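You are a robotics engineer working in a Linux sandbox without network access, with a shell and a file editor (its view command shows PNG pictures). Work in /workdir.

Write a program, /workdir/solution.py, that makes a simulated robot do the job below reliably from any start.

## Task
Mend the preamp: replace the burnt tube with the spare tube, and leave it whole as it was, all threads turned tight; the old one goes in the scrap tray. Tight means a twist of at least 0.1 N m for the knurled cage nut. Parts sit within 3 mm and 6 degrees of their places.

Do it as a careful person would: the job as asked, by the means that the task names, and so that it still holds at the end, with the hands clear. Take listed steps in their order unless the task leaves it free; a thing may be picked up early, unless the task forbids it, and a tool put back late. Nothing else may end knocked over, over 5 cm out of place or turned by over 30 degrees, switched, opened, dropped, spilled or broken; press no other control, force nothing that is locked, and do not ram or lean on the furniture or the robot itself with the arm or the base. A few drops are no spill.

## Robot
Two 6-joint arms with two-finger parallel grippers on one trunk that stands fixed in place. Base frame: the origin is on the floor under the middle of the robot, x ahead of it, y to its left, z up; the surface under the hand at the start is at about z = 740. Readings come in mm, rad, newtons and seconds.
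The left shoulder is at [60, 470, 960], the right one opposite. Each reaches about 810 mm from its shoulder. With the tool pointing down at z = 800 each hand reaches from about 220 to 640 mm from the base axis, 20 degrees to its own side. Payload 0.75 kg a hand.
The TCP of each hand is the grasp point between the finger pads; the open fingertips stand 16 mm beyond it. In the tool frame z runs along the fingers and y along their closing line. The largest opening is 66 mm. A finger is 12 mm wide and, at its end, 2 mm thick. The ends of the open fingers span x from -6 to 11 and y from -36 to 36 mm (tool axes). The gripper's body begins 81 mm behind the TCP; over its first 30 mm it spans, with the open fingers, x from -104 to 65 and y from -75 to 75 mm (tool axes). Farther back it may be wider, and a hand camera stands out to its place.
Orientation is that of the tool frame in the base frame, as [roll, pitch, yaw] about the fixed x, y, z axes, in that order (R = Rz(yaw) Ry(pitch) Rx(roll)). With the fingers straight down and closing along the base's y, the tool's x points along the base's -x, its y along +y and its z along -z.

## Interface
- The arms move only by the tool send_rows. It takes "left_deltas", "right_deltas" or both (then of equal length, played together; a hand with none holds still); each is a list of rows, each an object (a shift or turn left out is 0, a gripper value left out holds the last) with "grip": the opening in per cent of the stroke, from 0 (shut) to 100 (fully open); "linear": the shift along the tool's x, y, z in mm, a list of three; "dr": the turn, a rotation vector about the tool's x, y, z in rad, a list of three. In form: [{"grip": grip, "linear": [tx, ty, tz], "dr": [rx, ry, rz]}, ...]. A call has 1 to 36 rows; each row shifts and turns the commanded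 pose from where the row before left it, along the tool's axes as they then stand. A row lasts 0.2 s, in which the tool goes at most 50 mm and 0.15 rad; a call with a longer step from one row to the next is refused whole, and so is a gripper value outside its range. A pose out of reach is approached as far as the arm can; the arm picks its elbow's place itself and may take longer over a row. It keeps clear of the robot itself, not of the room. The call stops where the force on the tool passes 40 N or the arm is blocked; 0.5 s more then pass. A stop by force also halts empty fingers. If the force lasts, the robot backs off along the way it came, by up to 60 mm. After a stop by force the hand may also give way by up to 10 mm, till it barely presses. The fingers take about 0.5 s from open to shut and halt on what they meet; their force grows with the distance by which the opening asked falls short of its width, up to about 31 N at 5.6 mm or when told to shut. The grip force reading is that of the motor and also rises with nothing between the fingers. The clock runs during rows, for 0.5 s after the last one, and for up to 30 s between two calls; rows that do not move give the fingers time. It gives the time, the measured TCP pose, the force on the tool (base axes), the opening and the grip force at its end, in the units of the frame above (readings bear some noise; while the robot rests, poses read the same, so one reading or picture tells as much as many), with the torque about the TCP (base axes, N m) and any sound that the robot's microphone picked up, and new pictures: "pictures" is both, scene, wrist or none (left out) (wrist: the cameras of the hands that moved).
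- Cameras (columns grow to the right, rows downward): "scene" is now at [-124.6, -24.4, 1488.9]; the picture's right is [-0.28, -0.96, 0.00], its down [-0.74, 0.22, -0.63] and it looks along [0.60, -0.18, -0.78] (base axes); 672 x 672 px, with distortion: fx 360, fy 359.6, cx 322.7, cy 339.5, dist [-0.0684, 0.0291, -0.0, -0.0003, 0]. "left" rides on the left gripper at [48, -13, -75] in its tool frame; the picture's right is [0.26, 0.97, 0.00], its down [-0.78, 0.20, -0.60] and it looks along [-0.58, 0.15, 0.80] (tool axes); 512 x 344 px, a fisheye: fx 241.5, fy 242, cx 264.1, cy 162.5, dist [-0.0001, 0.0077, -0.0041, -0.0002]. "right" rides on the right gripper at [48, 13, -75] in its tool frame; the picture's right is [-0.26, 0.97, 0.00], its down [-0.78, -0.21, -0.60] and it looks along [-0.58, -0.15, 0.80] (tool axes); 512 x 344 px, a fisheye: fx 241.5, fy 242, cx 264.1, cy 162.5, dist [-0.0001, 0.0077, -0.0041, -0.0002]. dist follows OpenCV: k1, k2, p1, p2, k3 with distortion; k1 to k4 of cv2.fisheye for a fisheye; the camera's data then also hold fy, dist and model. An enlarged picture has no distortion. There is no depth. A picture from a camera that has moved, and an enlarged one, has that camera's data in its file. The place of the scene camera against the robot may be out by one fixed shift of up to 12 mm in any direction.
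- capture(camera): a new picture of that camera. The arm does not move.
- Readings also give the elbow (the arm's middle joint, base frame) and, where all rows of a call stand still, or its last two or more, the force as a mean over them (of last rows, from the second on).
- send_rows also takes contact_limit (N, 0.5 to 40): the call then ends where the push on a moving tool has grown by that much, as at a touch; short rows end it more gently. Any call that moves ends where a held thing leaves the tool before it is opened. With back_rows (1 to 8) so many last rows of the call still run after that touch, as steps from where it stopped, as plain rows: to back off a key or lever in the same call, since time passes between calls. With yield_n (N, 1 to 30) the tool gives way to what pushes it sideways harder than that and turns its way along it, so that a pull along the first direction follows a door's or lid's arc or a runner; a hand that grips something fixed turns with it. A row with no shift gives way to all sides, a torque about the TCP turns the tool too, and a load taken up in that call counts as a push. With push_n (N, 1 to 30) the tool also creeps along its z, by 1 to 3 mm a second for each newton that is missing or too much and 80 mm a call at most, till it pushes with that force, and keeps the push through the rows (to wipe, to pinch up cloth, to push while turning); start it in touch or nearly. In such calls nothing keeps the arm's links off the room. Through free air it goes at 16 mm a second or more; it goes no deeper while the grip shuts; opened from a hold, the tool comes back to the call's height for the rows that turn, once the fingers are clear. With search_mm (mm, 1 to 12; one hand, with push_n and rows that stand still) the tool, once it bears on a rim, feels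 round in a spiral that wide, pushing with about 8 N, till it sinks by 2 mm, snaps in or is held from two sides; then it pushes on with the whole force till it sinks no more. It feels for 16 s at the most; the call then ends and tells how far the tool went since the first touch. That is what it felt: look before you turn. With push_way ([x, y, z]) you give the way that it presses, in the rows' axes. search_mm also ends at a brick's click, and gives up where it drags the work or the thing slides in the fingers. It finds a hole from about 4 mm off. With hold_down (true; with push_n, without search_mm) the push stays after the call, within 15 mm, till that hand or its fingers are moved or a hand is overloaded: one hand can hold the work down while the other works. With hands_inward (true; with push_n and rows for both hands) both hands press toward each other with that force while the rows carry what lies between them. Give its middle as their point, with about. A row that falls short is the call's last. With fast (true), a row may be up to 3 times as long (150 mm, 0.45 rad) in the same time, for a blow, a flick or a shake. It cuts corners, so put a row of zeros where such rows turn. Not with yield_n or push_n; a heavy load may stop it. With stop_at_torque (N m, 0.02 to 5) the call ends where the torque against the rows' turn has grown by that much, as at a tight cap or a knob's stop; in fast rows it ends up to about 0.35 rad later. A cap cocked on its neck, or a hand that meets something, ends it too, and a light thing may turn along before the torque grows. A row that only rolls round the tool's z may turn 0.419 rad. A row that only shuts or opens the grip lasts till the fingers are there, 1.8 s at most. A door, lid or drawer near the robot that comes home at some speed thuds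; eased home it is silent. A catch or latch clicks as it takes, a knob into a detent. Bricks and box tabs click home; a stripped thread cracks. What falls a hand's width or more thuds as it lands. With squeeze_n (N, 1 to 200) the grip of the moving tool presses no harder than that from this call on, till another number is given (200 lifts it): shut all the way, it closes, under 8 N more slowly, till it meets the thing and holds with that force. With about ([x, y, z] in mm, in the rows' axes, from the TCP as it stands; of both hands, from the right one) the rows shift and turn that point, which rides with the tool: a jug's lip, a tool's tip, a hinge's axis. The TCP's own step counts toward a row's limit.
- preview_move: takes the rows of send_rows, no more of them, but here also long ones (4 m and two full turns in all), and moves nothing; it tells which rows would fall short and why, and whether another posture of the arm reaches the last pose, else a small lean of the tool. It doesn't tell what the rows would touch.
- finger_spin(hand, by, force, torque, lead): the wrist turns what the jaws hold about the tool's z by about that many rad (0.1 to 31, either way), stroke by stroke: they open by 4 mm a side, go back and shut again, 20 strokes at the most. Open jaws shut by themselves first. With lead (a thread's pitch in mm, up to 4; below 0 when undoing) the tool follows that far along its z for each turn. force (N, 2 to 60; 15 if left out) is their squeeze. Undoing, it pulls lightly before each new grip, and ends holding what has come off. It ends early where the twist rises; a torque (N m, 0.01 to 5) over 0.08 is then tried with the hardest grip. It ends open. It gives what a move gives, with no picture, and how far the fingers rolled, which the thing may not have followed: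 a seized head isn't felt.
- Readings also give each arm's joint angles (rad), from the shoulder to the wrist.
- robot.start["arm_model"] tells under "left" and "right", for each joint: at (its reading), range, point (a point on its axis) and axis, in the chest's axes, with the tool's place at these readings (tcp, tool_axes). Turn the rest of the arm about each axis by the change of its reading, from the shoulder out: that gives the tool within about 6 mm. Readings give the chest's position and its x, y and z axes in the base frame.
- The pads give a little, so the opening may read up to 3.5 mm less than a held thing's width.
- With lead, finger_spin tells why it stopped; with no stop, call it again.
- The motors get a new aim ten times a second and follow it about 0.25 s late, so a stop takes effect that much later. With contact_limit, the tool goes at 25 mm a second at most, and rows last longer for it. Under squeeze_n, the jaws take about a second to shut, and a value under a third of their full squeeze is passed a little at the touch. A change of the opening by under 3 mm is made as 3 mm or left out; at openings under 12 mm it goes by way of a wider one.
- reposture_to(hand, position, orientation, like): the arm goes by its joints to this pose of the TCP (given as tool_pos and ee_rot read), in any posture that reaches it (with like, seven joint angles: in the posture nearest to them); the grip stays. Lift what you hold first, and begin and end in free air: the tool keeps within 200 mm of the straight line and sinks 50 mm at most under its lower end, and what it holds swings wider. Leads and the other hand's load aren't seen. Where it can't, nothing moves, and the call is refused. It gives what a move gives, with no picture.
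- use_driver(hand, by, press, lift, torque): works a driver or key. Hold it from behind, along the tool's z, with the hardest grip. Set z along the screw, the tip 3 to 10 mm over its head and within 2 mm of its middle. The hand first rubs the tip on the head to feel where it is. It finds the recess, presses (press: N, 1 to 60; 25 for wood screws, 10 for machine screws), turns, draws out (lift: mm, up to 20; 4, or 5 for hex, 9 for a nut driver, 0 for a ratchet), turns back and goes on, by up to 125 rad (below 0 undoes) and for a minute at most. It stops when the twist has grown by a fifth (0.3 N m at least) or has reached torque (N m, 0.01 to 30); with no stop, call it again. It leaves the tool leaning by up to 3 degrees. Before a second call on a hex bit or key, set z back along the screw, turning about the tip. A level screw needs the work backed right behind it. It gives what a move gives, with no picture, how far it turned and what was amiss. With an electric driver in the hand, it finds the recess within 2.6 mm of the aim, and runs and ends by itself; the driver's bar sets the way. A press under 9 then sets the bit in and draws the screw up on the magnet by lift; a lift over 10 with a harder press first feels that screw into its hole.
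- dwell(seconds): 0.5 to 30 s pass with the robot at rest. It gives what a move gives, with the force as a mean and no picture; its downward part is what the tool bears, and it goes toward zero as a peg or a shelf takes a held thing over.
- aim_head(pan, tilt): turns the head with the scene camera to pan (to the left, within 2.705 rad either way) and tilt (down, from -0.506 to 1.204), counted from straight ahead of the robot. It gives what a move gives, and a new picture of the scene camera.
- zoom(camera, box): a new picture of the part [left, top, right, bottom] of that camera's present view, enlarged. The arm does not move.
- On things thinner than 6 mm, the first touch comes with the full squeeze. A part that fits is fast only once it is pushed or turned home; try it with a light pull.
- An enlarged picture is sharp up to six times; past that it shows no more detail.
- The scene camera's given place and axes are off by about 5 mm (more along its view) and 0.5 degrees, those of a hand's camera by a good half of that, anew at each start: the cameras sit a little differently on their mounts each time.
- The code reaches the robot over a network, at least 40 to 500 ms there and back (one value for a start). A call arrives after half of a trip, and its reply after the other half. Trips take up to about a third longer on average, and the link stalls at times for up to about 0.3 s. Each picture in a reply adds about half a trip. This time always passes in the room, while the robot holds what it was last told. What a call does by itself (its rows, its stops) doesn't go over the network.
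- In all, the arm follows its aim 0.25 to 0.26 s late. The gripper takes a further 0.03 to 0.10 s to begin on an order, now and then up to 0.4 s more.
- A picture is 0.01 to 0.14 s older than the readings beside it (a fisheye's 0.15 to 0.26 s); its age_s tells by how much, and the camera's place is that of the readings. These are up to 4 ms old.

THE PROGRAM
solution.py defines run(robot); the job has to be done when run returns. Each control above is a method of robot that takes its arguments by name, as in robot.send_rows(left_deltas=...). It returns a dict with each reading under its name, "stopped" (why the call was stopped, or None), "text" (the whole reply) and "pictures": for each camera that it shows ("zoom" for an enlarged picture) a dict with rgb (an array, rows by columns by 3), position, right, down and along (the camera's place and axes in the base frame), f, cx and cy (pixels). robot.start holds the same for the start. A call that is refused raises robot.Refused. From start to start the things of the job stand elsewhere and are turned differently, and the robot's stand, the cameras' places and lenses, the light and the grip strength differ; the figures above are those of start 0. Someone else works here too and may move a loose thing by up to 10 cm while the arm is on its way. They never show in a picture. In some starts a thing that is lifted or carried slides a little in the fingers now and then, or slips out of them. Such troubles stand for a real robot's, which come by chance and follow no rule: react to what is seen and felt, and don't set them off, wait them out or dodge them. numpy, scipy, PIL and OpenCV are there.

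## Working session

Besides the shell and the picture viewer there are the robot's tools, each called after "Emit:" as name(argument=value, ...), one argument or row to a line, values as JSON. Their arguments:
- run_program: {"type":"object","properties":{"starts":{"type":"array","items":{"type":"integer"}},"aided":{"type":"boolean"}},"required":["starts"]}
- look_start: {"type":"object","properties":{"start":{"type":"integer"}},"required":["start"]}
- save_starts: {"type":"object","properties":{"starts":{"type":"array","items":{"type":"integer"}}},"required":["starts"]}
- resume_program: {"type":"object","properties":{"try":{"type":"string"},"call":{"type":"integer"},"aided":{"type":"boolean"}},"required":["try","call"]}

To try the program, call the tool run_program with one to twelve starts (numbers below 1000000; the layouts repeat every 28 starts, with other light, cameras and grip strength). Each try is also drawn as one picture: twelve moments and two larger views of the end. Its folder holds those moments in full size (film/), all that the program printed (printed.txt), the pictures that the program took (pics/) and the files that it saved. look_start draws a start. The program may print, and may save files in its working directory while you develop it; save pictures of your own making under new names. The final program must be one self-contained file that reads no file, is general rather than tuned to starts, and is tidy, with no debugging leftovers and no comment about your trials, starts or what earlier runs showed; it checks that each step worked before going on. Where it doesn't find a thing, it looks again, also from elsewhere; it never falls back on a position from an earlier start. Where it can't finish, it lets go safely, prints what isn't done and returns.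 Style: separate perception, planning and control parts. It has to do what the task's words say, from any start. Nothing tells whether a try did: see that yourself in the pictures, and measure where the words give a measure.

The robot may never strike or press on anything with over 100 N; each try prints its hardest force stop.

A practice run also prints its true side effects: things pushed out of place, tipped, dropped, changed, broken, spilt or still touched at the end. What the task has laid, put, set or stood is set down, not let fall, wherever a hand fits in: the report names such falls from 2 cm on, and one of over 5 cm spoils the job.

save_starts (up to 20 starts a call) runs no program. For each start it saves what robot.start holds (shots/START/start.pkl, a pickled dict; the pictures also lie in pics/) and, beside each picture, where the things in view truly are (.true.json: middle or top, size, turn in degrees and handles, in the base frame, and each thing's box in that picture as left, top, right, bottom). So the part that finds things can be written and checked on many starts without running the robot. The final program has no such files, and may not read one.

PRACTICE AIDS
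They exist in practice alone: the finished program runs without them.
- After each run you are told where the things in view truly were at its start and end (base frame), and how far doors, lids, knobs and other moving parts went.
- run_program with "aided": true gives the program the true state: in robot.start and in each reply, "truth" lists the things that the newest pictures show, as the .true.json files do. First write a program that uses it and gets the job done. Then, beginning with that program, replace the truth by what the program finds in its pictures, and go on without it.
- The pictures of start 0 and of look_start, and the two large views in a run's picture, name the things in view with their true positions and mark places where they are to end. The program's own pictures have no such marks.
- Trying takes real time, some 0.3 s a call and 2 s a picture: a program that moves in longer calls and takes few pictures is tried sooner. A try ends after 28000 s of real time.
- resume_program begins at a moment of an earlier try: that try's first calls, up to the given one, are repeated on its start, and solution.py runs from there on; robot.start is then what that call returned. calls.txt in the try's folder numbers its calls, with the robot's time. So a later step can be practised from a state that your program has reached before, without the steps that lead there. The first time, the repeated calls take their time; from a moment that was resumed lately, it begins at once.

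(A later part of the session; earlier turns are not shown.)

```bash
cd /workdir && cat src/d_hand.py src/e_bench.py
```

```text
# ======================================================================
# Control: one arm with its gripper and camera
# ======================================================================

STROKE = 66.0
STIFFNESS = np.array([110.0, 120.0, 220.0, 42.0, 60.0, 14.0])
SELF_STEERING = {"push_n", "yield_n"}
STRETCH = np.array([0, -0.5, 1, 0, -0.5, 0])
ROLL = np.eye(6)[5]


class Link:
    """The line to the robot; it hands each reply's readings to both hands."""

    def __init__(self, robot):
        self.robot, self.reply, self.hands, self.moving = robot, robot.start, [], False

    def call(self, control, **arguments):
        """Pictures are older than the readings beside them, so the arms come to rest before one is taken."""
        if self.moving and control in ("capture", "zoom"):
            self.call("dwell", seconds=0.5)
        self.moving = control in ("send_rows", "aim_head")
        try:
            reply = getattr(self.robot, control)(**arguments)
        except self.robot.Refused as refusal:
            raise Setback(f"the robot refused {control}: {refusal}") from refusal
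        if "left_tool_pos" in reply:
            self.reply = reply
            for hand in self.hands:
                hand.read(reply)
        return reply


class Arm:
    """Moves one soft arm. Each motor's aim is led ahead of its joint by what friction and load take."""

    def __init__(self, link, side):
        self.link, self.side, self.sign = link, side, 1 if side == "left" else -1
        start = link.reply
        chest = pose(start["chest position"], np.array(start["chest axes"], float).T)
        self.kinematics = Kinematics(link.robot.start["arm_model"][side], chest)
        self.model = ArmModel(self.kinematics)
        self.joints, self.held = None, None
        self.read(start)
        self.aim = self.felt_aim()
        link.hands.append(self)

    def read(self, reply):
        turn = Rotation.from_euler("xyz", reply[self.side + "_ee_rot"]).as_matrix()
        told = pose(reply[self.side + "_tool_pos"], turn)
        joints = np.array(reply[self.side + "_joint angles"], float)[JOINTS]
        scale = np.array([6, 6, 6, 900, 900, 900.0])
        slope = self.kinematics.jacobian(joints) * scale[:, None]
        miss = twist_between(self.kinematics.forward(joints), told) * scale
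        joints += np.linalg.solve(slope.T @ slope + 1500.0 ** 2 * np.eye(6), slope.T @ miss)
        if self.joints is not None:
            self.model.moved(norm((joints - self.joints) * [500, 500, 330, 200, 200, 100]))
        self.joints = joints
        self.opening = float(reply[self.side + "_grip_width"])
        self.squeeze = float(reply[self.side + "_grip_force"])
        self.force = np.array(reply[self.side + "_wrist_force"], float)
        self.torque = np.array(reply[self.side + "_ft_torque"], float)

    @property
    def frame(self):
        return self.model.tool(self.joints)

    @property
    def position(self):
        return self.frame[:3, 3]

    def miss(self, goal):
        return twist_between(self.frame, goal)

    def band(self, joints):
        """The leads at which each joint just moves backwards and forwards, with what the hand holds."""
        return self.friction(joints) + (self.lead_for(joints, self.held.weight * Z) if self.held else 0)

    def friction(self, joints):
        points = self.kinematics.chain(joints)[1]
        reach = norm((points[4] - points[1])[:2])
        return np.array([[-3.5, -14 - 0.062 * reach, -12.5, -2.5, -5.5, -4], [2.5, -2.5, 2.5, 3.5, 3.5, 4]]) / 1000

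    def felt_aim(self):
        """The motors' aim as their torques tell it."""
        _, points, axes = self.kinematics.chain(self.joints)
        torques = np.r_[(np.cross(points[4] - points[:3], self.force) * axes[:3]).sum(1) / 1000,
                        axes[3:] @ self.torque]
        return self.joints + self.friction(self.joints).mean(0) - (torques - [0, 0.7, 0.2, 0, 0, 0]) / STIFFNESS

    def within_reach(self, goal, elbow=ELBOW_LEAST):
        """The goal, leaned about the grasp point as far as is needed to keep the elbow bent."""
        shoulder, span = self.model.span(elbow)
        for _ in range(6):
            arm = carry(goal, -HAND_LENGTH * Z) - shoulder
            axis = np.cross(goal[:3, 2], unit(arm))
            if norm(arm) < span + 0.01 or norm(axis) < 0.2:
                break
            goal = twist_pose(np.r_[0, 0, 0, axis * (norm(arm) - span) / HAND_LENGTH / (axis @ axis)], goal[:3, 3]) @ goal
        return goal

    def solve(self, goal):
        """Motor angles that truly put the tool at goal, or None."""
        joints = self.model.joints_for(self.within_reach(goal))
        if joints is None:
            return None
        joints[5] = wrap(joints[5])
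        limits = self.kinematics.limits
        return joints if ((joints > limits[:, 0] + 0.04) & (joints < limits[:, 1] - 0.04)).all() else None

    def rows(self, aims):
        """Rows through the aims, split where a step is too long for one."""
        rows, before = [], self.aim
        for aim in aims:
            step = twist_between(self.kinematics.forward(before), self.kinematics.forward(aim))
            only_rolls = np.abs(aim - before)[:5].max() < 1e-9
            count = int(max(norm(step[:3]) / 46, norm(step[3:]) / (0.41 if only_rolls else 0.143))) + 1
            frames = [self.kinematics.forward(before + (aim - before) * part / count) for part in range(count + 1)]
            for first, second in zip(frames, frames[1:]):
                step = inv(first) @ second
                row = {"linear": step[:3, 3].tolist(), "dr": rotvec(step[:3, :3]).tolist()}
                rows.append({"dr": [0.0, 0.0, row["dr"][2]]} if only_rolls else row)
            before = aim
        return rows

    def send(self, rows, aim=None, **options):
        """Plays rows that end at aim; tells whether all of them ran."""
        whole = True
        for first in range(0, len(rows), 36):
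            reply = self.link.call("send_rows", **{self.side + "_deltas": rows[first:first + 36]}, **options)
            if reply["stopped"] or "out of reach" in reply["text"]:
                whole = False
                break
        if not whole or SELF_STEERING & set(options):
            self.aim = self.felt_aim()
        elif aim is not None:
            self.aim = aim
        return whole

    def drive(self, aims, rest=0, **options):
        return self.send(self.rows(aims) + [{}] * rest, aims[-1], **options)

    def lead_for(self, joints, force):
        """The further lead that makes the tool push with force."""
        return self.kinematics.jacobian(joints)[:3].T @ force / 1000 / STIFFNESS

    def follow(self, postures, push=None, rest=0, **options):
        """Takes the joints through the postures; with push (N) the tool is expected to touch something."""
        start, band = self.joints, self.band(self.joints)
        lead, before, aims = np.clip(self.aim - start, *band), start, []
        for joints in postures:
            way, band = joints - before, self.band(joints)
            lead = lead + np.clip(np.where(way > 0, band[1], band[0]) - lead, -30 * abs(way), 30 * abs(way))
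            aims.append(joints + lead + (0 if push is None else self.lead_for(joints, push)))
            before = joints
        whole = self.drive(aims, rest, **options)
        if whole and push is None:
            self.forgive_stretch()
            arrived = (np.abs(self.joints - start) > 0.004) & (np.abs(lead - band).min(0) < 0.001)
            self.aim = self.aim + np.where(arrived, 0.5, 0) * (self.joints + lead - self.aim)
            self.aim = np.clip(self.aim, self.joints + band[0] - 0.012, self.joints + band[1] + 0.012)
        return whole

    def forgive_stretch(self):
        """The robot solves a nearly stretched arm loosely; the elbow shows by how much."""
        lead, band = (self.aim - self.joints)[2], self.band(self.joints)[:, 2]
        self.aim = self.aim - STRETCH * (lead - np.clip(lead, *band))

    def line(self, goals, pace, start=None):
        """Postures along straight lines through the goals, at most pace mm apart."""
        postures = [self.joints if start is None else start]
        frame = self.model.tool(postures[0])
        for goal in goals:
            twist = twist_between(frame, goal)
            count = int(max(norm(twist[:3]) / pace, norm(twist[3:]) / min(0.12, pace / 150))) + 1
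            for part in (np.arange(count) + 1) / count:
                joints = self.solve(twist_pose(twist * part, frame[:3, 3]) @ frame)
                if joints is None or np.abs(joints - postures[-1]).max() > 1.0:
                    raise Setback(f"the {self.side} hand cannot reach {goal[:3, 3].round()}")
                postures.append(joints)
            frame = goal
        return postures[1:]

    def glide(self, *goals, pace=20.0, **options):
        return self.follow(self.line(goals, pace), **options)

    def arc(self, start, end, pace):
        """Postures along a straight line in joint space."""
        frames = self.kinematics.skeletons(np.linspace(start, end, 13))[2]
        steps = np.array([twist_between(before, after) for before, after in zip(frames, frames[1:])])
        length = np.linalg.norm(steps[:, :3], axis=1).max() / pace
        turn = np.linalg.norm(steps[:, 3:], axis=1).max() / min(0.125, pace / 240)
        return list(np.linspace(start, end, int(12 * max(length, turn)) + 2)[1:])

    def press(self, force, rest=1, steps=2):
        """Pushes with about this force (N) beyond the friction; tells how far the tool gave way along it."""
        start, band = self.position, self.band(self.joints)
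        lead = self.lead_for(self.joints, force)
        slack = band.mean(0) + np.clip(8 * lead, *(band - band.mean(0)))
        self.drive([self.joints + slack + lead * (i + 1) / steps for i in range(steps)], rest)
        return float((self.position - start) @ unit(force))

    def relax(self, *then, **options):
        """Aims at the middle of each joint's friction, where the arm neither pushes nor creeps, then plays rows."""
        aim = self.joints + self.band(self.joints).mean(0)
        return self.send(self.rows([aim]) + list(then), aim, **options)

    def correction(self, goal, point, tolerances):
        """What is amiss, and the step of the fewest and finest joints that mends it (None when all is well)."""
        across, height, tilt = tolerances
        weights = across / np.array([across, across, height, tilt, tilt, tilt])
        here, goal = carry(self.frame, point), self.within_reach(goal)
        miss = np.r_[carry(goal, point) - here, self.miss(goal)[3:]] * weights
        slope = self.kinematics.jacobian(self.joints)
        slope[:3] += np.cross(slope[3:].T, here - self.position).T
        slope *= weights[:, None]
        choices = [[3, 4, 5], [0, 3, 4, 5], [0, 1, 3, 4, 5], [0, 2, 3, 4, 5], [0, 1, 2, 3, 4, 5]]
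        stretched = self.joints[2] < ELBOW_LEAST - 0.08 and norm(miss[3:]) < 3 * across
        if max(norm(miss[:2]), abs(miss[2]), 0 if stretched else norm(miss[3:])) < across:
            return miss / weights, None
        for used in choices[:3] if stretched else choices:
            step = np.zeros(6)
            step[used] = np.linalg.solve(slope[:, used].T @ slope[:, used] + 9 * np.eye(len(used)),
                                         slope[:, used].T @ miss)
            if norm(miss - slope @ step) < 0.7 * across:
                break
        return miss / weights, step

    def settle(self, goal, point=0 * Z, across=0.5, height=1.2, tilt=0.012, tries=7):
        """Brings a point of the tool to where goal has it; the last millimetres are the wrist's."""
        for attempt in range(tries + 1):
            lenience = 1 if attempt < tries - 1 else 3
            miss, step = self.correction(goal, point, (across, height * lenience, tilt * lenience))
            if step is None or attempt == tries:
                return miss
            start, band = self.joints, self.band(self.joints)
            moving = np.abs(step) > 0.0008
            lead = np.where(moving, np.where(step > 0, band[1], band[0]), band.mean(0))
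            if self.drive([start + step * moving + lead], rest=1):
                self.forgive_stretch()
                self.aim = self.aim + np.where(moving, 0.6, 0) * np.clip(self.joints + lead - self.aim, -0.012, 0.012)

    @property
    def wrist(self):
        """The last joint's angle, counted anticlockwise as seen from behind the hand."""
        return self.sign * self.joints[5]

    def roll(self, angle, pace=0.41, first=(), push=0 * Z, **options):
        """Turns the last joint alone, all others relaxed but for the push; first are rows to play before."""
        relaxed = self.joints + self.band(self.joints).mean(0) + self.lead_for(self.joints, push)
        count = int(abs(angle) / pace) + 1
        aims = [relaxed + ROLL * self.sign * angle * i / count for i in range(count + 1)]
        rows = self.rows(aims)
        return self.send(rows[:1] + list(first) + rows[1:], aims[-1], **options)

    def wind(self, angle):
        """Turns the last joint on by a small angle; tells the twist (N m) that it then meets."""
        self.drive([self.aim + ROLL * self.sign * angle], rest=2)
        return float(np.sign(angle) * self.torque @ self.kinematics.forward(self.joints)[:3, 2])


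def grip_row(opening):
    return {"grip": float(np.clip(100 * opening / STROKE, 0, 100))}


class Hand(Arm):
    """An arm with its fingers and its camera."""

    def __init__(self, link, side):
        super().__init__(link, side)
        picture = link.call("capture", camera=side)["pictures"][side]
        self.lens = View(picture)
        self.mount = inv(self.kinematics.forward(self.joints)) @ self.lens.frame

    def grip(self, opening, rest=0, **options):
        return self.send([grip_row(opening)] + [{}] * rest, **options)

    def fingers(self, margin=1.5):
        return finger_solids(self.opening, margin=margin), self.frame

    def view(self, box=None, finest=np.inf):
        if box is None:
            view = View(self.link.call("capture", camera=self.side)["pictures"][self.side])
        else:
            view = View(self.link.call("zoom", camera=self.side, box=list(box))["pictures"]["zoom"], finest)
        view.frame = self.frame @ self.mount
        return view

    def close_view(self, points):
        """An enlarged picture of these points, or the plain one where they fill most of it."""
        self.lens.frame = self.frame @ self.mount
        return self.view(self.lens.box_round(points, 24, 110), 4 * norm(points.mean(0) - self.lens.eye))

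    def find_mount(self, openings=(66, 24)):
        """Measures where the camera sits against the fingertips."""
        views = []
        for opening in openings:
            self.grip(opening, rest=1)
            views.append((self.view((150, 50, 380, 204)), self.opening))
        spread, supports = np.array([2.5, 2.5, 2.5, 0.005, 0.005, 0.005]), []
        doubt, pivot = np.diag(spread ** 2), self.mount[:3, 3].copy()
        for view, opening in views:
            view.frame = self.mount
            bodies = [(finger_solids(opening, BLACK), np.eye(4))]
            start = None if supports else search_edges(view, bodies, [], 12 * Z, 36)
            fit = fit_edges(view, bodies, [], pivot, doubt, (24, 14, 8, 5, 3), start=start)
            supports.append(fit.support)
            if fit.holds(0.6):
                self.mount, doubt = inv(fit.motion) @ self.mount, fit.covariance
        return min(supports) >= 0.6

    def register(self, view, landmarks, others, pivot, loose, least=40, widest=54):
        """Corrects the arm's model by where the landmarks show in its camera's view.

        loose is how far they may have moved on the table (mm); the result is their share of the
        correction, or None where the picture does not show them.
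        """
        slope, doubt = self.model.doubt(self.joints, pivot)
        own = np.diag(np.square([loose, loose, 0, 0, 0, min(loose / 50, 0.15)]))
        doubt, others = doubt + own, [*others, self.fingers(2.5)]
        blur = view.focal[0] * np.sqrt(np.trace(doubt[:3, :3])) / norm(pivot - view.eye)
        rolls = (-0.07, -0.035, 0, 0.035, 0.07) if doubt[5, 5] > 0.02 ** 2 else (0,)
        start = search_edges(view, landmarks, others, pivot, min(widest, 3 * blur), rolls) if min(widest, blur) > 5 else None
        fit = fit_edges(view, landmarks, others, pivot, doubt, (12, 8, 5, 3), start=start)
        if not fit.holds(0.45, least):
            return None
        self.model.learn(slope, doubt, -fit.twist, fit.covariance)
        view.frame = self.frame @ self.mount
        return twist_pose(own @ np.linalg.solve(doubt, fit.twist), pivot)

    def outline(self):
        """Rough solids of the whole arm, for what it hides from the scene camera."""
        (elbow,), (wrist,), _ = self.model.skeletons(self.joints[None])
        bodies = [([Box((-35, 35), (-65, 65), (-80, 20), UNKNOWN), Box((-40, 70), (-85, 85), (-110, -65), UNKNOWN),
                    Box((-125, 45), (-45, 45), (-235, -88), UNKNOWN)], self.frame)]
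        for start, end in ((self.kinematics.shoulder, elbow), (elbow, wrist)):
            turn = Rotation.align_vectors([unit(end - start)], [Z])[0].as_matrix()
            bodies.append(([Cylinder(0, 0, 55, (-40, norm(end - start) + 30), UNKNOWN)], pose(start, turn)))
        return bodies


# ======================================================================
# Perception: what is known of the bench, and the looks that keep it true
# ======================================================================

LIKELY = 0.82


class Bench:
    def __init__(self, link, hands):
        self.link, self.hands = link, hands
        self.preamp = Preamp("preamp")
        self.tubes = [Tube("tube", pose((0, y, TUBE_FOOT)), self.preamp) for y in SOCKET_YS]
        self.bar = Bar("clamp bar", pose(Z * BAR_FOOT), self.preamp)
        self.cage = Cage("cage", pose(Z * CAGE_FOOT), self.preamp)
        self.nuts = [Nut(name, pose((0, y, NUT_FOOT)), self.preamp)
                     for name, y in (("right nut", -POST_Y), ("left nut", POST_Y))]
        self.spare, self.tray, self.stand = Tube("spare tube"), Tray("scrap tray"), Stand("tube stand")
        self.leaflet, self.trunk = Leaflet("leaflet"), Trunk("trunk", np.eye(4))
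        self.movable = [self.tray, self.stand, self.cage, self.bar, *self.nuts, *self.tubes, self.spare]
        self.scene_fix, self.wide, self.free = np.eye(4), None, None

    def things(self, *without):
        """All things whose place is known."""
        return [thing for thing in (self.preamp, self.leaflet, self.trunk, *self.movable)
                if thing.place is not None and thing not in without]

    def obstacles(self, *without):
        return [thing for thing in self.things(*without) if thing.bearer not in self.hands]

    def bodies(self, *without):
        return [thing.body for thing in self.things(*without)]

    def assembly(self):
        return [self.preamp, *(thing for thing in self.movable if thing.bearer is self.preamp)]

    def covers(self, *without):
        """What may hide a thing on the table from the scene camera."""
        tall = [thing for thing in self.things(*without) if thing.corners[:, 2].max() > TABLE + 45]
        return [(thing.bulk, thing.frame) for thing in tall] + [body for hand in self.hands for body in hand.outline()]

    def scene_view(self, points=None):
        box = None if points is None else self.wide.box_round(points, 10, 112)
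        if box is None:
            view = self.wide = View(self.link.call("capture", camera="scene")["pictures"]["scene"])
        else:
            view = View(self.link.call("zoom", camera="scene", box=box)["pictures"]["zoom"])
        view.frame = self.scene_fix @ view.frame
        return view

    def find_preamp(self):
        """Finds the preamp with the scene camera; its known size also tells that camera's height and tilt."""
        preamp, closed = self.preamp, self.cage.bearer is self.preamp
        arms = [body for hand in self.hands for body in hand.outline()]
        shades = Shades(self.scene_view(), arms)
        for score, spot in shades.matches(preamp.closed_marks if closed else preamp.marks, BENCH, angles(60), cell=4):
            if score < 0.7:
                break
            preamp.lay(spot)
            view, parts = self.scene_view(preamp.corners), self.assembly()
            bodies = [part.body for part in parts]
            start = search_edges(view, bodies, arms, preamp.middle, 30, (-0.03, 0, 0.03), stride=3)
            fit = fit_edges(view, bodies, arms, preamp.middle, (15, 15, 8, 0.009, 0.009, 0.06), (16, 10, 6, 4, 3), start=start)
            if fit.holds(0.45, 100):
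                seen = fit.motion @ preamp.frame
                preamp.lay(seen)
                self.scene_fix = preamp.frame @ inv(seen) @ self.scene_fix
                return True
        preamp.place = None
        return False

    def map_table(self):
        """Finds the leaflet and the bare parts of the table."""
        shades = Shades(self.scene_view(), self.covers())
        behind = square(self.preamp.frame @ pose(X * 230), 170)
        yaws = yaw_of(self.preamp.frame) + np.arange(-36, 37, 4) * DEG
        self.leaflet.lay(shades.matches(self.leaflet.marks, behind, yaws, cell=4, count=1)[0][1])
        shades.cover(self.covers())
        self.free = FreeTable(shades)

    def survey(self, wanted=()):
        """Checks with the scene camera that what lies on the table is still there, and looks for what is not."""
        shades = Shades(self.scene_view(), self.covers())
        for thing in self.movable:
            if thing.bearer is not None:
                continue
            shades.cover(self.covers(thing))
            if thing.place is not None:
                yaws = yaw_of(thing.spot) + np.array([-6, 0, 6]) * DEG
                if (shades.share_seen(thing.marks, thing.spot) < 0.85 and thing not in wanted
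                        or shades.matches(thing.marks, square(thing.spot, 9), yaws, count=1)[0][0] > LIKELY):
                    continue
            self.search(thing, shades, BENCH, self.scene_view)

    def search(self, thing, shades, area, close_view):
        """Lays the thing where the picture shows its marks and a close view bears out its edges."""
        before, others = thing.place, self.things(thing)
        for score, spot in shades.matches(thing.marks, area, yaws_of(thing), count=4):
            taken = any(type(other) is type(thing) and norm(other.middle[:2] - spot[:2, 3]) < 18 for other in others)
            if score < LIKELY - 0.1 or taken:
                continue
            thing.lay(spot)
            view = close_view(thing.corners)
            close = Shades(view, [(other.bulk, other.frame) for other in others if other.middle[2] > TABLE + 40], shades.table)
            score, spot = close.matches(thing.marks, square(spot, 14), yaws_of(thing, 6 * DEG), cell=2, count=1)[0]
            thing.lay(spot)
            fit = fit_edges(view, [thing.body], [other.body for other in others], thing.middle,
                            (4, 4, 0.01, 1e-4, 1e-4, 0.1), (14, 8, 5, 3))
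            if fit.holds(0.45 if score > LIKELY else 0.75) and score > LIKELY - 0.15:
                thing.lay(fit.motion @ thing.spot)
                if thing.period == np.pi and before is not None and before[:3, 0] @ thing.frame[:3, 0] < 0:
                    thing.lay(thing.spot @ flat(0 * Z, np.pi))
                thing.doubt = 5.0
                return True
        thing.place = before
        return False

    def bearings(self, hand):
        """Lets the hand find itself against the preamp; tells whether it did."""
        parts = self.assembly()
        pivot = carry(self.preamp.frame, Z * 90)
        others = self.bodies(*parts)
        motion = hand.register(hand.view(), [part.body for part in parts], others, pivot, self.preamp.doubt)
        if motion is not None:
            self.preamp.lay(motion @ self.preamp.frame)
            self.preamp.doubt = 0.2
        return motion is not None

    def locate(self, hand, thing):
        """Measures with the hand's camera where a thing on the table lies; tells whether it is there."""
        view, before, others = hand.close_view(thing.corners), thing.place, self.bodies(thing)
        if thing.doubt > 2:
            yaws = yaw_of(thing.spot) + (np.arange(-16, 17, 4) * DEG if thing.period else np.zeros(1))
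            marked = Shades(view, [hand.fingers(3)]).matches(thing.marks, square(thing.spot, 24), yaws, cell=2, count=1)
            guesses, scene = [], [*others, hand.fingers(2.5)]
            for spot in (thing.spot, marked[0][1]):
                thing.lay(spot)
                start = search_edges(view, [thing.body], scene, thing.middle, 16)
                fit = fit_edges(view, [thing.body], scene, thing.middle, (8, 8, 2, 0.01, 0.01, 0.1), (16, 10, 6, 4), start=start)
                guesses.append((fit.support * fit.count ** 0.3, fit.motion @ thing.spot))
            thing.lay(max(guesses, key=lambda guess: guess[0])[1])
            thing.doubt = 8.0
        motion = hand.register(view, [thing.body], others, thing.middle, thing.doubt, least=16, widest=0)
        if motion is None:
            thing.place = before
            return False
        thing.lay(motion @ thing.spot)
        thing.doubt = 1.0
        return True

    def measure_hold(self, hand, slide=2.0):
        """Measures how the held thing sits in the fingers; tells whether the picture showed it."""
        thing, axes = hand.held, np.kron(np.eye(2), hand.frame[:3, :3])
        spread = np.array([slide, 0.4, slide, 0.02, 0.03 * slide, 0.015])
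        view = hand.view() if isinstance(thing, (Bar, Cage)) else hand.close_view(thing.corners)
        others, pivot = [*self.bodies(thing), hand.fingers(1.5)], carry(hand.frame, PAD)
        reaches = (14, 10, 6, 4, 3)
        fit = fit_edges(view, [thing.body], others, pivot, axes @ np.diag(spread ** 2) @ axes.T, reaches)
        if fit.holds(0.45, 16):
            thing.put(fit.motion @ thing.frame)
        return fit.holds(0.45, 16)

    def measure_seat(self, hand, part):
        """How far (mm, rad) a part that has been let go is from its place on the preamp; None where it does not show."""
        view, rest = hand.view(), [thing for thing in self.assembly() if thing is not part]
        others = [*self.bodies(*self.assembly()), hand.fingers(2.5)]
        pivot = carry(self.preamp.frame, Z * 90)
        hand.register(view, [thing.body for thing in rest], [*others, (part.bulk, part.frame)], pivot, 0.2)
        others += [thing.body for thing in rest]
        fit = fit_edges(view, [part.body], others, part.middle, (1.5, 1.5, 4, 0.03, 0.03, 0.02), (14, 10, 6, 4, 3))
        return fit.twist if fit.holds(0.45, 16) else None

    def burnt_tube(self):
        """The tube whose dome has gone milky, or None where the picture leaves a doubt."""
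        view = self.scene_view(np.vstack([tube.corners for tube in self.tubes]))
        mottles = [mottle(view, tube) for tube in self.tubes]
        least, second = np.sort(mottles)[:2]
        return self.tubes[int(np.argmin(mottles))] if least < 0.6 * second else None
```

```bash
cd /workdir && cat src/f_job.py; cat dev.py ed.py mont.py; ls runs shots
```

```text
# ======================================================================
# Control: the moves that the job is made of
# ======================================================================

WRIST_END, NUT_IN_HAND = 2.8, np.array([0.7, 0, 11.0])


class Worker:
    def __init__(self, robot):
        self.link = Link(robot)
        self.hands = [Hand(self.link, side) for side in ("left", "right")]
        self.bench = Bench(self.link, self.hands)
        self.bench.preamp.doubt = 0.2

    @staticmethod
    def home_of(hand):
        return upright((250, 550 * hand.sign, 1080), 0)

    def at_home(self, hand):
        return norm(hand.miss(self.home_of(hand))[:3]) < 40

    def travel(self, hand, goal):
        """Takes the hand to goal round all known things, the other hand having gone out of its way."""
        for other in self.hands:
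            if other is not hand and not self.at_home(other):
                self.go(other, self.home_of(other))
        self.go(hand, goal)

    def go(self, hand, goal):
        obstacles = [] if self.bench.preamp.place is None else self.bench.obstacles()
        pace = 26.0 if hand.held else 40.0
        for _ in range(3):
            if hand.follow(plan_route(hand, goal, obstacles, pace)):
                return
            if self.link.reply["stopped"]:
                break
        raise Setback(f"the {hand.side} arm was stopped on its way: {self.link.reply['stopped']}")

    def withdraw(self):
        for hand in self.hands:
            if not self.at_home(hand):
                self.go(hand, self.home_of(hand))

    def orient(self):
        """Maps the bench, and measures each hand's camera against its fingers and each arm against the preamp."""
        bench = self.bench
        self.withdraw()
        self.link.call("aim_head", pan=0.25, tilt=0.95)
        if not bench.find_preamp():
            raise Setback("the preamp was not found")
        bench.map_table()
        bench.survey()
        for hand in self.hands:
            for pose_ in mount_poses(hand, bench.free, bench.obstacles())[:3]:
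                self.travel(hand, pose_)
                if hand.find_mount():
                    break
            else:
                raise Setback(f"the {hand.side} camera does not see its fingers")
            for height, yaw in ((270, 0), (240, -60)):
                self.travel(hand, upright(carry(bench.preamp.frame, (-40, 60 * hand.sign, height)), yaw * DEG * hand.sign))
                if not bench.bearings(hand):
                    raise Setback(f"the {hand.side} camera does not see the preamp")

    def sight(self, hand, thing):
        """Looks at a thing from where the hand is, before it comes nearer."""
        if thing.bearer is self.bench.preamp:
            found = self.bench.bearings(hand)
        else:
            found = self.bench.locate(hand, thing)
        if not found:
            raise Setback(f"the {thing.name} is not where it was")

    def reach(self, hand, thing, grasp):
        """Brings the open fingers round a thing, looking as they come."""
        hand.grip(thing.opening)
        self.travel(hand, shifted(thing.frame @ grasp, Z * 55))
        self.sight(hand, thing)
        hand.glide(shifted(thing.frame @ grasp, Z * 27), pace=10)
        self.sight(hand, thing)
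        hand.glide(thing.frame @ grasp, pace=5)
        hand.settle(thing.frame @ grasp, across=0.9, height=1.2, tilt=0.02, tries=3)

    def clasp(self, hand, thing):
        hand.relax(grip_row(0), squeeze_n=thing.squeeze)
        self.check_grip(hand, thing)

    def take(self, plan, thing, rise):
        hand, seated = plan.hand, thing.bearer is not None
        self.reach(hand, thing, inv(thing.frame) @ plan.start @ plan.grasp)
        start = thing.frame @ inv(plan.known) @ plan.start
        self.clasp(hand, thing)
        offset = (inv(hand.frame) @ start @ plan.grasp)[:3, 3] * [1, 0, 1]
        thing.bearer, thing.place, hand.held = hand, pose(offset) @ inv(plan.grasp), thing
        if seated and isinstance(thing, Tube) and not self.comes_free(hand, (4, 7, 10, 14, 18)):
            raise Setback("the tube does not come out of its socket")
        hand.glide(shifted(start @ plan.grasp, Z * 12), shifted(start @ plan.grasp, Z * rise), pace=8)
        self.check_hold(hand)

    @staticmethod
    def comes_free(hand, forces):
        """Pulls upwards with these forces in turn; where the thing stays, the hand goes back to where it was."""
        start = hand.frame
        for force in forces:
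            for _ in range(3):
                rise = hand.press(force * Z)
                if hand.position[2] > start[2, 3] + 11:
                    return True
                if rise < 1.5:
                    break
        hand.glide(start, pace=4)
        return False

    @staticmethod
    def check_grip(hand, thing):
        if abs(hand.opening - thing.width) > 3.5:
            raise Setback(f"the {thing.name} is not between the fingers")

    def check_hold(self, hand):
        self.check_grip(hand, hand.held)
        self.bench.measure_hold(hand)

    def hold_at(self, hand, frame):
        """The tool's pose that puts the held thing at frame."""
        return frame @ inv(hand.held.place)

    def release(self, hand, bearer=None):
        thing, hand.held = hand.held, None
        thing.hand_to(bearer)
        hand.relax(grip_row(thing.opening), {})
        hand.glide(shifted(hand.frame, Z * 40), pace=12)

    def set_down(self, hand, places, *later):
        """Sets the held thing down at the best of the places, and lets go once it bears there."""
        thing = hand.held
        _, goal = places.best(hand, inv(thing.place), thing.opening, self.bench.obstacles())
        if goal is None:
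            raise Setback(f"there is no place for the {thing.name}")
        self.travel(hand, shifted(self.hold_at(hand, goal), Z * 35))
        self.check_hold(hand)
        tool = self.hold_at(hand, goal)
        hand.glide(shifted(tool, Z * 9), pace=8)
        hand.glide(shifted(tool, -2 * Z), pace=3, push=-Z * (thing.weight + 0.7), rest=1)
        if hand.miss(tool)[2] < -7:
            hand.glide(shifted(tool, Z * 45), pace=10)
            raise Setback(f"something is in the way of the {thing.name}")
        self.release(hand)
        thing.lay(thing.spot)
        thing.doubt = 3.0

    def look(self, hand):
        """Measures the held thing against the fingers and the hand against the preamp."""
        self.check_hold(hand)
        return self.bench.bearings(hand)

    def seat(self, hand, places, entry, forces):
        """Lowers the held part into its place on the preamp; it begins to fit entry mm above that."""
        part, preamp = hand.held, self.bench.preamp
        _, goal = places.best(hand, inv(part.place), part.opening, self.bench.obstacles())
        if goal is None:
            raise Setback(f"the {part.name} cannot be put in as it is held")
        place = inv(preamp.frame) @ goal

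        def tool(height):
            return self.hold_at(hand, shifted(preamp.frame @ place, Z * height))

        self.travel(hand, tool(places.rise))
        self.look(hand)
        if isinstance(part, Cage):
            hand.settle(tool(places.rise), across=1.0, height=3, tilt=0.012, tries=3)
        hand.glide(tool(entry + 6), pace=7)
        self.look(hand)
        hand.settle(tool(entry + 4), carry(part.place, Z * part.lead), across=0.5, height=2, tilt=0.008)
        hand.glide(tool(0), pace=2.5, rest=1)
        for force in forces:
            hand.press(-force * Z)
            print('      height', -hand.miss(tool(0)))
        hand.relax({})
        self.look(hand)
        print('      SEAT', twist_between(preamp.frame @ place, part.frame))
        self.release(hand, preamp)
        part.place = place
        print('      SEAT after', self.bench.measure_seat(hand, part))

    def parking(self, thing):
        bench = self.bench
        return parking_places(thing, bench.free, bench.obstacles(thing, bench.trunk), bench.preamp.middle)

    def plan(self, thing, rise, goals, hands=None):
        plan = plan_carry(hands or self.hands, thing, likenesses(thing, thing.frame, rise), goals, self.bench.obstacles(thing))
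        if plan:
            plan.known = thing.frame
        return plan

    def park(self, thing, rise):
        self.bench.survey()
        places = self.parking(thing)
        plan = self.plan(thing, rise, places)
        if plan is None:
            raise Setback(f"no hand can lift the {thing.name}")
        self.take(plan, thing, rise)
        self.set_down(plan.hand, places)

    def over_post(self, hand, post, height, wrist, point=NUT_IN_HAND):
        """The tool with this point of it on a post and its last joint at wrist, as upright as its reach allows."""
        goal = carry(self.bench.preamp.frame, (0, post, height))
        tool = upright(goal, 0)
        for _ in range(4):
            tool = hand.within_reach(shifted(tool, goal - carry(tool, point)))
            tool = tool @ flat(0 * Z, hand.sign * hand.model.postures(tool[None])[0, 5] - wrist)
        return shifted(tool, goal - carry(tool, point))

    def hand_for(self, post):
        spot = carry(self.bench.preamp.frame, (0, post, 0))
        return min(self.hands, key=lambda hand: norm(spot - hand.kinematics.shoulder))

    def regrip(self, hand, nut, wrist):
        """Opens the fingers, turns the wrist back and shuts them on the nut again."""
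        hand.roll(wrist - hand.wrist, first=[grip_row(nut.opening)])
        self.centre_on(hand, nut, wrist)
        self.clasp(hand, nut)

    def grip_on_post(self, hand, nut, wrist):
        height = NUT_FOOT + NUT_HEIGHT / 2 + 0.45 * (nut.place[2, 3] - NUT_FOOT)
        return self.over_post(hand, nut.place[1, 3], height, wrist)

    def centre_on(self, hand, nut, wrist):
        hand.settle(self.grip_on_post(hand, nut, wrist), NUT_IN_HAND, across=0.8, height=1.4, tilt=0.03)

    def unscrew(self, nut):
        hand = self.hand_for(nut.place[1, 3])
        self.reach(hand, nut, inv(nut.frame) @ self.grip_on_post(hand, nut, -WRIST_END))
        self.centre_on(hand, nut, -WRIST_END)
        self.clasp(hand, nut)
        for _ in range(12):
            start, grasp = hand.wrist, inv(nut.frame) @ hand.frame
            hand.roll(WRIST_END - start)
            self.check_grip(hand, nut)
            nut.place[2, 3] = min(nut.place[2, 3] + PITCH * (hand.wrist - start) / (2 * np.pi), NUT_FOOT + THREAD)
            if nut.place[2, 3] > NUT_FOOT + THREAD - 0.9 and self.comes_free(hand, (4, 5.5)):
                break
            self.regrip(hand, nut, -WRIST_END)
        else:
            raise Setback(f"the {nut.name} does not come off")
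        nut.bearer, nut.place, hand.held = hand, inv(upright(Z * grasp[2, 3], 0)), nut
        hand.glide(shifted(hand.frame, Z * 25), pace=10)
        self.check_hold(hand)
        self.set_down(hand, self.parking(nut))

    def screw_on(self, nut, post):
        hand, preamp = self.hand_for(post), self.bench.preamp
        self.bench.survey([nut])
        plan = self.plan(nut, 45, likenesses(nut, nut.frame, 45), [hand])
        self.take(plan, nut, 30)

        def tool(foot):
            return self.over_post(hand, post, foot, WRIST_END, carry(nut.place, 0 * Z))

        self.travel(hand, tool(POST_TOP + 28))
        self.look(hand)
        for push in (3, 5, 8):
            hand.glide(tool(POST_TOP + 6), pace=7)
            self.look(hand)
            hand.settle(tool(POST_TOP + 3), carry(nut.place, 0 * Z), across=0.4, height=1.5, tilt=0.02)
            hand.glide(tool(NUT_FOOT + THREAD - 2), pace=2, rest=1)
            hand.press(-push * Z)
            self.look(hand)
            print('      NUT', (inv(preamp.frame) @ nut.frame)[:3, 2:].T)
            hand.roll(-WRIST_END - hand.wrist, pace=0.25, push=-push * Z, stop_at_torque=0.2)
            self.look(hand)
            print('      NUT', (inv(preamp.frame) @ nut.frame)[:3, 2:].T)
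            if not self.comes_free(hand, (3, 4.5)):
                break
            hand.roll(WRIST_END - hand.wrist)
        else:
            raise Setback("the thread did not take")
        hand.held, nut.bearer, nut.place = None, preamp, pose((0, post, NUT_FOOT + THREAD - 0.9))

    def tighten(self, hand, nut):
        """Runs the nut down in strokes; the last bit goes in small steps, with the twist read after each."""
        twists = [0.0, 0.0]
        for _ in range(10):
            self.regrip(hand, nut, WRIST_END)
            start = hand.wrist
            run = min(2 * np.pi * (nut.place[2, 3] - NUT_FOOT) / PITCH - 2.0, start + WRIST_END)
            if run > 0.3:
                hand.roll(-run, pace=0.35, stop_at_torque=0.08)
            while hand.wrist > 0.2 - WRIST_END:
                self.check_grip(hand, nut)
                twists.append(hand.wind(-0.2))
                print('      twist', round(hand.wrist, 2), round(twists[-1], 3), hand.opening, hand.squeeze, hand.position)
                if min(twists[-3:]) > 0.12 or min(twists[-2:]) > 0.17:
                    nut.place[2, 3] = NUT_FOOT
                    return
            nut.place[2, 3] = max(nut.place[2, 3] + PITCH * (hand.wrist - start) / (2 * np.pi), NUT_FOOT)
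        raise Setback(f"the {nut.name} does not come tight")
import copy, glob, json, pickle, os, sys
for f in sorted(glob.glob('/workdir/src/*.py')):
    exec(compile(open(f).read(), f, 'exec'))
np.set_printoptions(precision=2,suppress=True,linewidth=170)
def load(png):
    d=json.load(open(png[:-4]+'.json')); d['rgb']=cv2.imread(png)[:,:,::-1].copy(); return View(d)
def overlay(view,bodies,others=(),scale=2,backdrop=None,img=None,col=(0,255,0)):
    im=cv2.resize(view.rgb,None,fx=scale,fy=scale,interpolation=cv2.INTER_CUBIC) if img is None else img
    p=visible_edges(view,bodies,others,WOOD if backdrop is None else backdrop)[0]
    for u in view.project(p):
        cv2.circle(im,tuple(np.round(((u+.5)*scale-.5)*16).astype(int)),14,col,-1,cv2.LINE_AA,4)
    return im
def save(im,name='m'): cv2.imwrite(f'/workdir/pics/{name}.png',im[:,:,::-1])
def grid(ims,cols):
    h=max(i.shape[0] for i in ims);w=max(i.shape[1] for i in ims);rows=-(-len(ims)//cols)
    M=np.zeros((h*rows,w*cols,3),np.uint8)
    for k,i in enumerate(ims): M[k//cols*h:k//cols*h+i.shape[0],k%cols*w:k%cols*w+i.shape[1]]=i
    return M
def label(im,t):
    cv2.putText(im,t,(4,14),cv2.FONT_HERSHEY_SIMPLEX,.5,(0,0,0),3,cv2.LINE_AA);cv2.putText(im,t,(4,14),cv2.FONT_HERSHEY_SIMPLEX,.5,(255,255,0),1,cv2.LINE_AA); return im
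def sub(p,a,b):
    p='/workdir/'+p; s=open(p).read(); assert a in s,(p,a); assert s.count(a)==1,(p,a,s.count(a)); open(p,'w').write(s.replace(a,b))
def between(p,a,b,new):
    p='/workdir/'+p; s=open(p).read(); i=s.index(a); j=s.index(b,i) if b else len(s); open(p,'w').write(s[:i]+new+s[j:])
import sys
from PIL import Image, ImageDraw
def mont(files,out,cols=2,scale=1.0):
    ims=[Image.open(f).convert('RGB') for f in files]
    w=int(max(i.width for i in ims)*scale);h=int(max(i.height for i in ims)*scale)
    rows=(len(ims)+cols-1)//cols
    M=Image.new('RGB',(w*cols,h*rows))
    for k,(f,i) in enumerate(zip(files,ims)):
        i=i.resize((int(i.width*scale),int(i.height*scale)),Image.LANCZOS)
        ImageDraw.Draw(i).text((3,3),f.split('/')[-1],fill=(0,255,0))
        M.paste(i,((k%cols)*w,(k//cols)*h))
    M.save(out)
if __name__=='__main__':
    mont(sys.argv[3:],'pics/m.png',int(sys.argv[1]),float(sys.argv[2]))
runs:
002_start1
003_start1
004_start1
005_start1
006_start1
007_start0
007_start1
007_start7
008_start1
009_start1
010_start2
011_start2
012_start1
013_start1
014_start1
015_start2
016_start2
017_start2
018_start2
019_start2
020_start2
021_start2
022_start2
023_start2
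024_start2
025_start2
026_start2
027_start2
028_start2
029_start2

shots:
0
1
10
11
12
13
2
3
4
5
6
7
8
9
```

```bash
cd /workdir && cat t12.py; ls runs/029_start2 runs/029_start2/film; cat runs/029_start2/printed.txt | tail -60; cat shots/0/pics/000_scene.true.json | head -80
```

```text
from dev import *
import time
def T(n):
    out=[]
    for f in glob.glob(f'shots/{n}/pics/*.true.json'):
        d=json.load(open(f)); out+=d if isinstance(d,list) else d.get('things',d)
    return {t['name']:t for t in out if 'centre' in t}
class FR:
    Refused=Exception
    def __init__(s,n): s.start=pickle.load(open(f'shots/{n}/start.pkl','rb'))
def setup(n):
    link=Link(FR(n)); L,R=Arm(link,'left'),Arm(link,'right'); tr=T(n)
    def mk(K,name,dy):
        t=K(name); t.lay(flat(tr[name]['centre'],(tr[name]['yaw']+dy)*DEG)); return t
    pre=mk(Preamp,'burnt tube',90); tray=mk(Tray,'scrap tray',0); stand=mk(Stand,'tube stand',0); spare=mk(Tube,'spare tube',-90)
    leaf=Leaflet('leaf',pre.frame@pose((175,20,0))); trunk=Trunk('trunk',np.eye(4))
    tubes=[Tube('t',pose((0,y,TUBE_FOOT)),pre) for y in SOCKET_YS]
    free=FreeTable(Shades(load(glob.glob(f'shots/{n}/pics/*scene.png')[0])))
    return L,R,pre,tray,stand,spare,leaf,trunk,tubes,free
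def show(c):
    if c is None: return 'NONE'
    def d(f):
        t=f@c.grasp; q=c.hand.model.postures(t[None])[0]
        return f"{t[:3,3].round()} lean {np.degrees(np.arccos(-t[2,2])):.0f} az {np.degrees(np.arctan2(-t[1,2],-t[0,2])):.0f} cam{'up' if t[2,0]>0 else 'dn'} e{q[2]:.1f} r{q[3]:.1f}"
    return f"{c.hand.side[0]} {c.cost:.1f}: {d(c.start)} -> {d(c.goal)}"
if __name__=='__main__':
  for n in range(14):
    L,R,pre,tray,stand,spare,leaf,trunk,tubes,free=setup(n); H=(L,R); print(n,pre.frame[:2,3])
    base=[pre,tray,stand,leaf,trunk]
    t0=time.time()
    cage=Cage('cage',pose(Z*CAGE_FOOT),pre); bar=Bar('bar',pose(Z*BAR_FOOT),pre)
    c=plan_carry(H,cage,likenesses(cage,cage.frame,105),parking_places(cage,free,base[:4]+[spare],pre.frame[:3,3]),base+[spare]); print('  cage ',show(c),np.degrees(yaw_of(c.goal)).round() if c else '')
    cage.bearer=None; cage.place=c.goal; base.append(cage)
    c=plan_carry(H,bar,likenesses(bar,bar.frame,45),parking_places(bar,free,base[:4]+[spare,cage],pre.frame[:3,3]),base+[spare]); print('  bar  ',show(c))
    bar.bearer=None; bar.place=c.goal; base.append(bar)
    base+=[tubes[0],tubes[2]]
    c=plan_carry(H,tubes[1],likenesses(tubes[1],tubes[1].frame,40),tray_places(tray),base+[spare]); print('  burnt',show(c))
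    c=plan_carry(H,spare,likenesses(spare,spare.frame,45),likenesses(tubes[1],tubes[1].frame,40),base); print('  spare',show(c),round(time.time()-t0,1))
runs/029_start2:
calls.txt
ck_startr.pkl
ck_tightl.pkl
ck_tightr.pkl
film
film.png
fit415.jpg
fit415.pkl
fit419.jpg
fit419.pkl
fit423.jpg
fit423.pkl
fit426.jpg
fit426.pkl
fit433.jpg
fit433.pkl
fit436.jpg
fit436.pkl
fit437.jpg
fit437.pkl
fit440.jpg
fit440.pkl
fit441.jpg
fit441.pkl
fit450.jpg
fit450.pkl
fit451.jpg
fit451.pkl
fit454.jpg
fit454.pkl
fit455.jpg
fit455.pkl
fit460.jpg
fit460.pkl
fit461.jpg
fit461.pkl
fit472.jpg
fit472.pkl
fit473.jpg
fit473.pkl
fit476.jpg
fit476.pkl
fit477.jpg
fit477.pkl
fit535.jpg
fit535.pkl
pics
printed.txt
solution.py
timing.txt

runs/029_start2/film:
00_557s.png
01_589s.png
02_620s.png
03_620s.png
04_653s.png
05_655s.png
06_690s.png
07_727s.png
08_765s.png
09_765s.png
10_806s.png
11_828s.png
 [  0.55 -87.82 140.3 ]]
  #456 t703 press [0. 0. 3.] -> 15.3 open 18.2 F [15.5 17.1 -0.2]
  #457 t706 roll 5.60 -> 2.79 open 18.2 T 0.06 pos [456.99 -15.8  913.42]
  #458 t707 glide True miss [ 0.8 -0.4  0.7] [ 0.2 -0.3 -0. ] F [-11.6 -13.1  -0.7]
   fit#460 measure_hold n=55 s=0.93 [ 0.1 -0.   0.1] [ 0.1 -0.2  0. ]
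  #460 t708 measure_hold True open 18.2 [right nut: est-true [-0.3 -0.3 -0.5] tilt 7.2/6 yaw -153.7/26.0 true [456.0, -28.0, 893.0]]
   fit#461 register n=309 s=0.84 [-0.2 -0.4 -0.1] [ 0. -0.  0.]
  #468 t716 settle [-1.3 -1.3 -2.9] [-0.5 -0.1 -0.2]
  #469 t718 glide True miss [-0.  -0.3 -1.3] [-0.2  0.3  0.4] F [-17.8 -20.2  -2.9]
  #470 t719 press [-0. -0. -5.] -> 0.2 open 18.2 F [-1.1 -1.4 10.9]
   fit#472 measure_hold n=55 s=0.90 [ 0.1  0.1 -0. ] [-0.2  0.5  0. ]
  #472 t720 measure_hold True open 18.2 [right nut: est-true [ 0.1 -0.1 -1. ] tilt 6.7/5 yaw -154.1/25.0 true [457.0, -28.0, 887.0]]
   fit#473 register n=291 s=0.83 [-0.1 -0.2  0. ] [ 0. -0.  0.]
      NUT [[ -0.08  -0.08   0.99]
 [  0.27 -87.55 140.04]]
  #474 t727 roll -5.59 -> -2.79 open 18.5 T 0.02 pos [455.07 -19.49 892.91]
   fit#476 measure_hold n=54 s=0.95 [-0.1 -0.4  1.9] [-3.9  2.3 -0.1]
  #476 t728 measure_hold True open 18.2 [right nut: est-true [-0.  -0.1 -1.7] tilt 2.5/0 yaw -114.4/65.0 true [457.0, -28.0, 886.0]]
   fit#477 register n=245 s=0.69 [-0.5  0.3  0. ] [ 0.2 -0.  -0. ]
      NUT [[ -0.04  -0.01   1.  ]
 [  0.37 -88.36 138.51]]
  #478 t729 press [0. 0. 3.] -> 0.4 open 18.5 F [ -9.6 -11.8 -21.2]
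  #479 t731 press [0.  0.  4.5] -> 0.1 open 18.2 F [ -4.   -5.5 -21. ]
  #480 t731 glide True miss [-0.  -0.  -0.5] [-0.2  0.   0.1] F [12.  11.4  0.9]
CHECKPOINT startr call 480 t 731.4
  #481 t735 roll 5.60 -> 2.79 open 29.4 T 0.00 pos [455.54 -19.7  897.41]
  #485 t739 settle [-0.1 -0.7  0.3] [-0.   0.1 -0. ]
  #487 t745 roll -5.60 -> -2.79 open 18.5 T -0.09 pos [455.06 -20.4  895.51]
  #488 t749 roll 5.59 -> 2.79 open 29.4 T 0.07 pos [453.16 -22.13 895.26]
  #492 t753 settle [-0.1  0.2 -0.4] [0.4 0.4 0.4]
  #494 t759 roll -5.59 -> -2.78 open 18.5 T 0.01 pos [455.01 -20.02 893.53]
  #495 t763 roll 5.58 -> 2.79 open 28.6 T 0.06 pos [452.34 -19.66 893.77]
  #502 t770 settle [-0.5  0.2 -2.1] [ 0.3 -0.6 -0.1]
  #504 t776 roll -5.60 -> -2.78 open 18.5 T -0.06 pos [455.06 -20.13 895.79]
  #505 t781 roll 5.58 -> 2.79 open 29.4 T -0.06 pos [455.2  -19.26 897.28]
  #508 t784 settle [ 0.1 -0.2  0.4] [ 0.5 -0.5 -0.1]
  #510 t789 roll -5.60 -> -2.79 open 18.5 T -0.03 pos [454.92 -20.   892.17]
  #511 t793 roll 5.59 -> 2.79 open 29.4 T 0.00 pos [451.89 -18.85 891.41]
  #512 t794 settle [-0.2  0.4  0.6] [ 0.4 -0.3 -0. ]
  #514 t800 roll -5.60 -> -2.79 open 18.5 T -0.04 pos [455.09 -20.2  892.6 ]
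  #515 t804 roll 5.59 -> 2.79 open 29.4 T 0.09 pos [452.69 -18.21 892.82]
  #517 t806 settle [ 0.8 -0.2  0.7] [ 0.  -0.4 -0.1]
  #519 t810 roll -2.11 -> 0.69 open 18.8 T -0.04 pos [454.41 -19.84 892.2 ]
      twist 0.49 0.031 18.8 21.4 [454.49 -19.81 892.31]
      twist 0.29 0.039 18.5 20.8 [454.72 -19.85 892.28]
      twist 0.09 0.049 18.5 20.8 [454.68 -19.92 892.53]
      twist -0.1 0.055 18.5 21.1 [454.82 -19.97 892.38]
      twist -0.3 0.095 18.5 20.7 [454.83 -20.11 892.34]
      twist -0.5 0.113 18.5 21.4 [454.87 -20.06 892.38]
      twist -0.7 0.112 18.8 20.8 [454.75 -19.96 892.33]
      twist -0.9 0.091 19.0 20.6 [454.59 -19.96 892.29]
      twist -1.1 0.084 19.0 20.9 [454.55 -19.99 892.26]
      twist -1.3 0.158 19.0 21.0 [454.46 -20.03 892.16]
      twist -1.49 0.201 19.3 21.0 [454.06 -19.87 891.9 ]
      twist -1.7 0.18 19.6 20.8 [453.18 -18.53 892.19]
CHECKPOINT tightr call 531 t 823.9
  #533 t826 glide True miss [1.3 0.7 2.7] [ 0.4 -0.5  0.1] F [ 0.3  0.3 -8.1]
   fit#535 register n=410 s=0.71 [-0.8 -0.2  0.4] [0.1 0.1 0.1]
   truth knurled cage nut [457.0, 148.0, 881.0] -10.0 0 [875.0, 887.0] 
   truth knurled cage nut [457.0, -28.0, 881.0] 0.0 0 [875.0, 887.0] 
{"time_s": 0.0, "things": [{"name": "clamp bar", "centre": [357.0, -40.0, 868.0], "size": [196.0, 24.0, 9.0], "yaw": -90.0, "tilt": 0, "foot_top_z": [863.0, 872.0], "box": [230, 346, 298, 371]}, {"name": "tube cage", "centre": [357.0, -40.0, 841.0], "size": [212.0, 56.0, 101.0], "yaw": -90.0, "tilt": 0, "foot_top_z": [791.0, 891.0], "box": [213, 337, 315, 400]}, {"name": "left tube", "centre": [357.0, 7.0, 830.0], "size": [29.0, 29.0, 77.0], "yaw": -90.0, "tilt": 0, "foot_top_z": [792.0, 869.0], "box": [239, 372, 254, 386]}, {"name": "spare tube", "centre": [206.0, 57.0, 754.0], "size": [29.0, 29.0,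 77.0], "yaw": 8.0, "tilt": 91, "foot_top_z": [736.0, 771.0], "box": [226, 444, 256, 457]}, {"name": "right tube", "centre": [357.0, -87.0, 830.0], "size": [29.0, 29.0, 77.0], "yaw": -90.0, "tilt": 0, "foot_top_z": [792.0, 869.0], "box": [281, 362, 294, 376]}, {"name": "knurled cage nut", "centre": [357.0, 48.0, 881.0], "size": [20.0, 19.0, 12.0], "yaw": -90.0, "tilt": 0, "foot_top_z": [875.0, 887.0], "box": [216, 360, 227, 370]}, {"name": "knurled cage nut", "centre": [357.0, -128.0, 881.0], "size": [20.0, 19.0, 12.0], "yaw": -90.0, "tilt": 0, "foot_top_z": [875.0, 887.0], "box": [298, 341, 308, 351]}, {"name": "burnt tube", "centre": [357.0, -40.0, 830.0], "size": [29.0, 29.0, 77.0], "yaw": -90.0, "tilt": 0, "foot_top_z": [792.0, 869.0], "box": [260, 367, 274, 381]}, {"name": "scrap tray", "top": [463.0, -255.0, 744.0], "size": [124.0, 84.0], "yaw": -96.0}, {"name": "tube preamp", "centre": [395.0, -40.0, 811.0], "size": [220.0, 156.0, 143.0], "yaw": -90.0, "tilt": 0, "foot_top_z": [740.0, 883.0], "box": [216, 331, 318, 415]}, {"name": "scrap tray", "centre": [463.0, -255.0, 753.0], "size": [130.0, 90.0, 26.0], "yaw": -96.0, "tilt": 0, "foot_top_z": [740.0, 766.0], "box": [315, 318, 368, 354]}, {"name": "tube stand", "centre": [429.0, 227.0, 749.0], "size": [60.0, 60.0, 18.0], "yaw": -117.0, "tilt": 0, "foot_top_z": [740.0, 758.0], "box": [139, 376, 175, 404]}]}
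```

Emit:
look_start(
  start=0,
)

```text
time: 0.0
left_tool_pos: [285.6, 52.1, 1079.5]
left_ee_rot: [3.129, -0.007, -3.141]
left_wrist_force: [1.2, 0.2, -0.1]
left_ft_torque: [0.02, 0.01, -0.03]
left_grip_width: 65.9
left_grip_force: 0.0
left_joint angles: [1.075, 0.466, 0.0, 0.841, 0.0, 1.848, 1.075]
left_elbow: [149.0, 304.0, 1201.0]
right_tool_pos: [302.6, -184.9, 1078.7]
right_ee_rot: [-3.135, -0.005, -3.14]
right_wrist_force: [-1.0, 0.6, 0.5]
right_ft_torque: [0.02, 0.04, -0.04]
right_grip_width: 65.9
right_grip_force: 0.0
right_joint angles: [0.866, 0.058, 0.0, 1.438, 0.0, 1.653, 0.864]
right_elbow: [110.1, -411.9, 1256.2]
chest position: [-0.0, 0.1, 960.1]
chest axes: [[1.0, 0.0, 0.0], [0.0, 1.0, 0.0], [0.0, 0.0, 1.0]]
head pan, tilt: [-0.288, 0.888]
pictures: runs/030_start0/pics/000_scene.png, runs/030_start0/pics/000_right.png, runs/030_start0/pics/000_left.png
```

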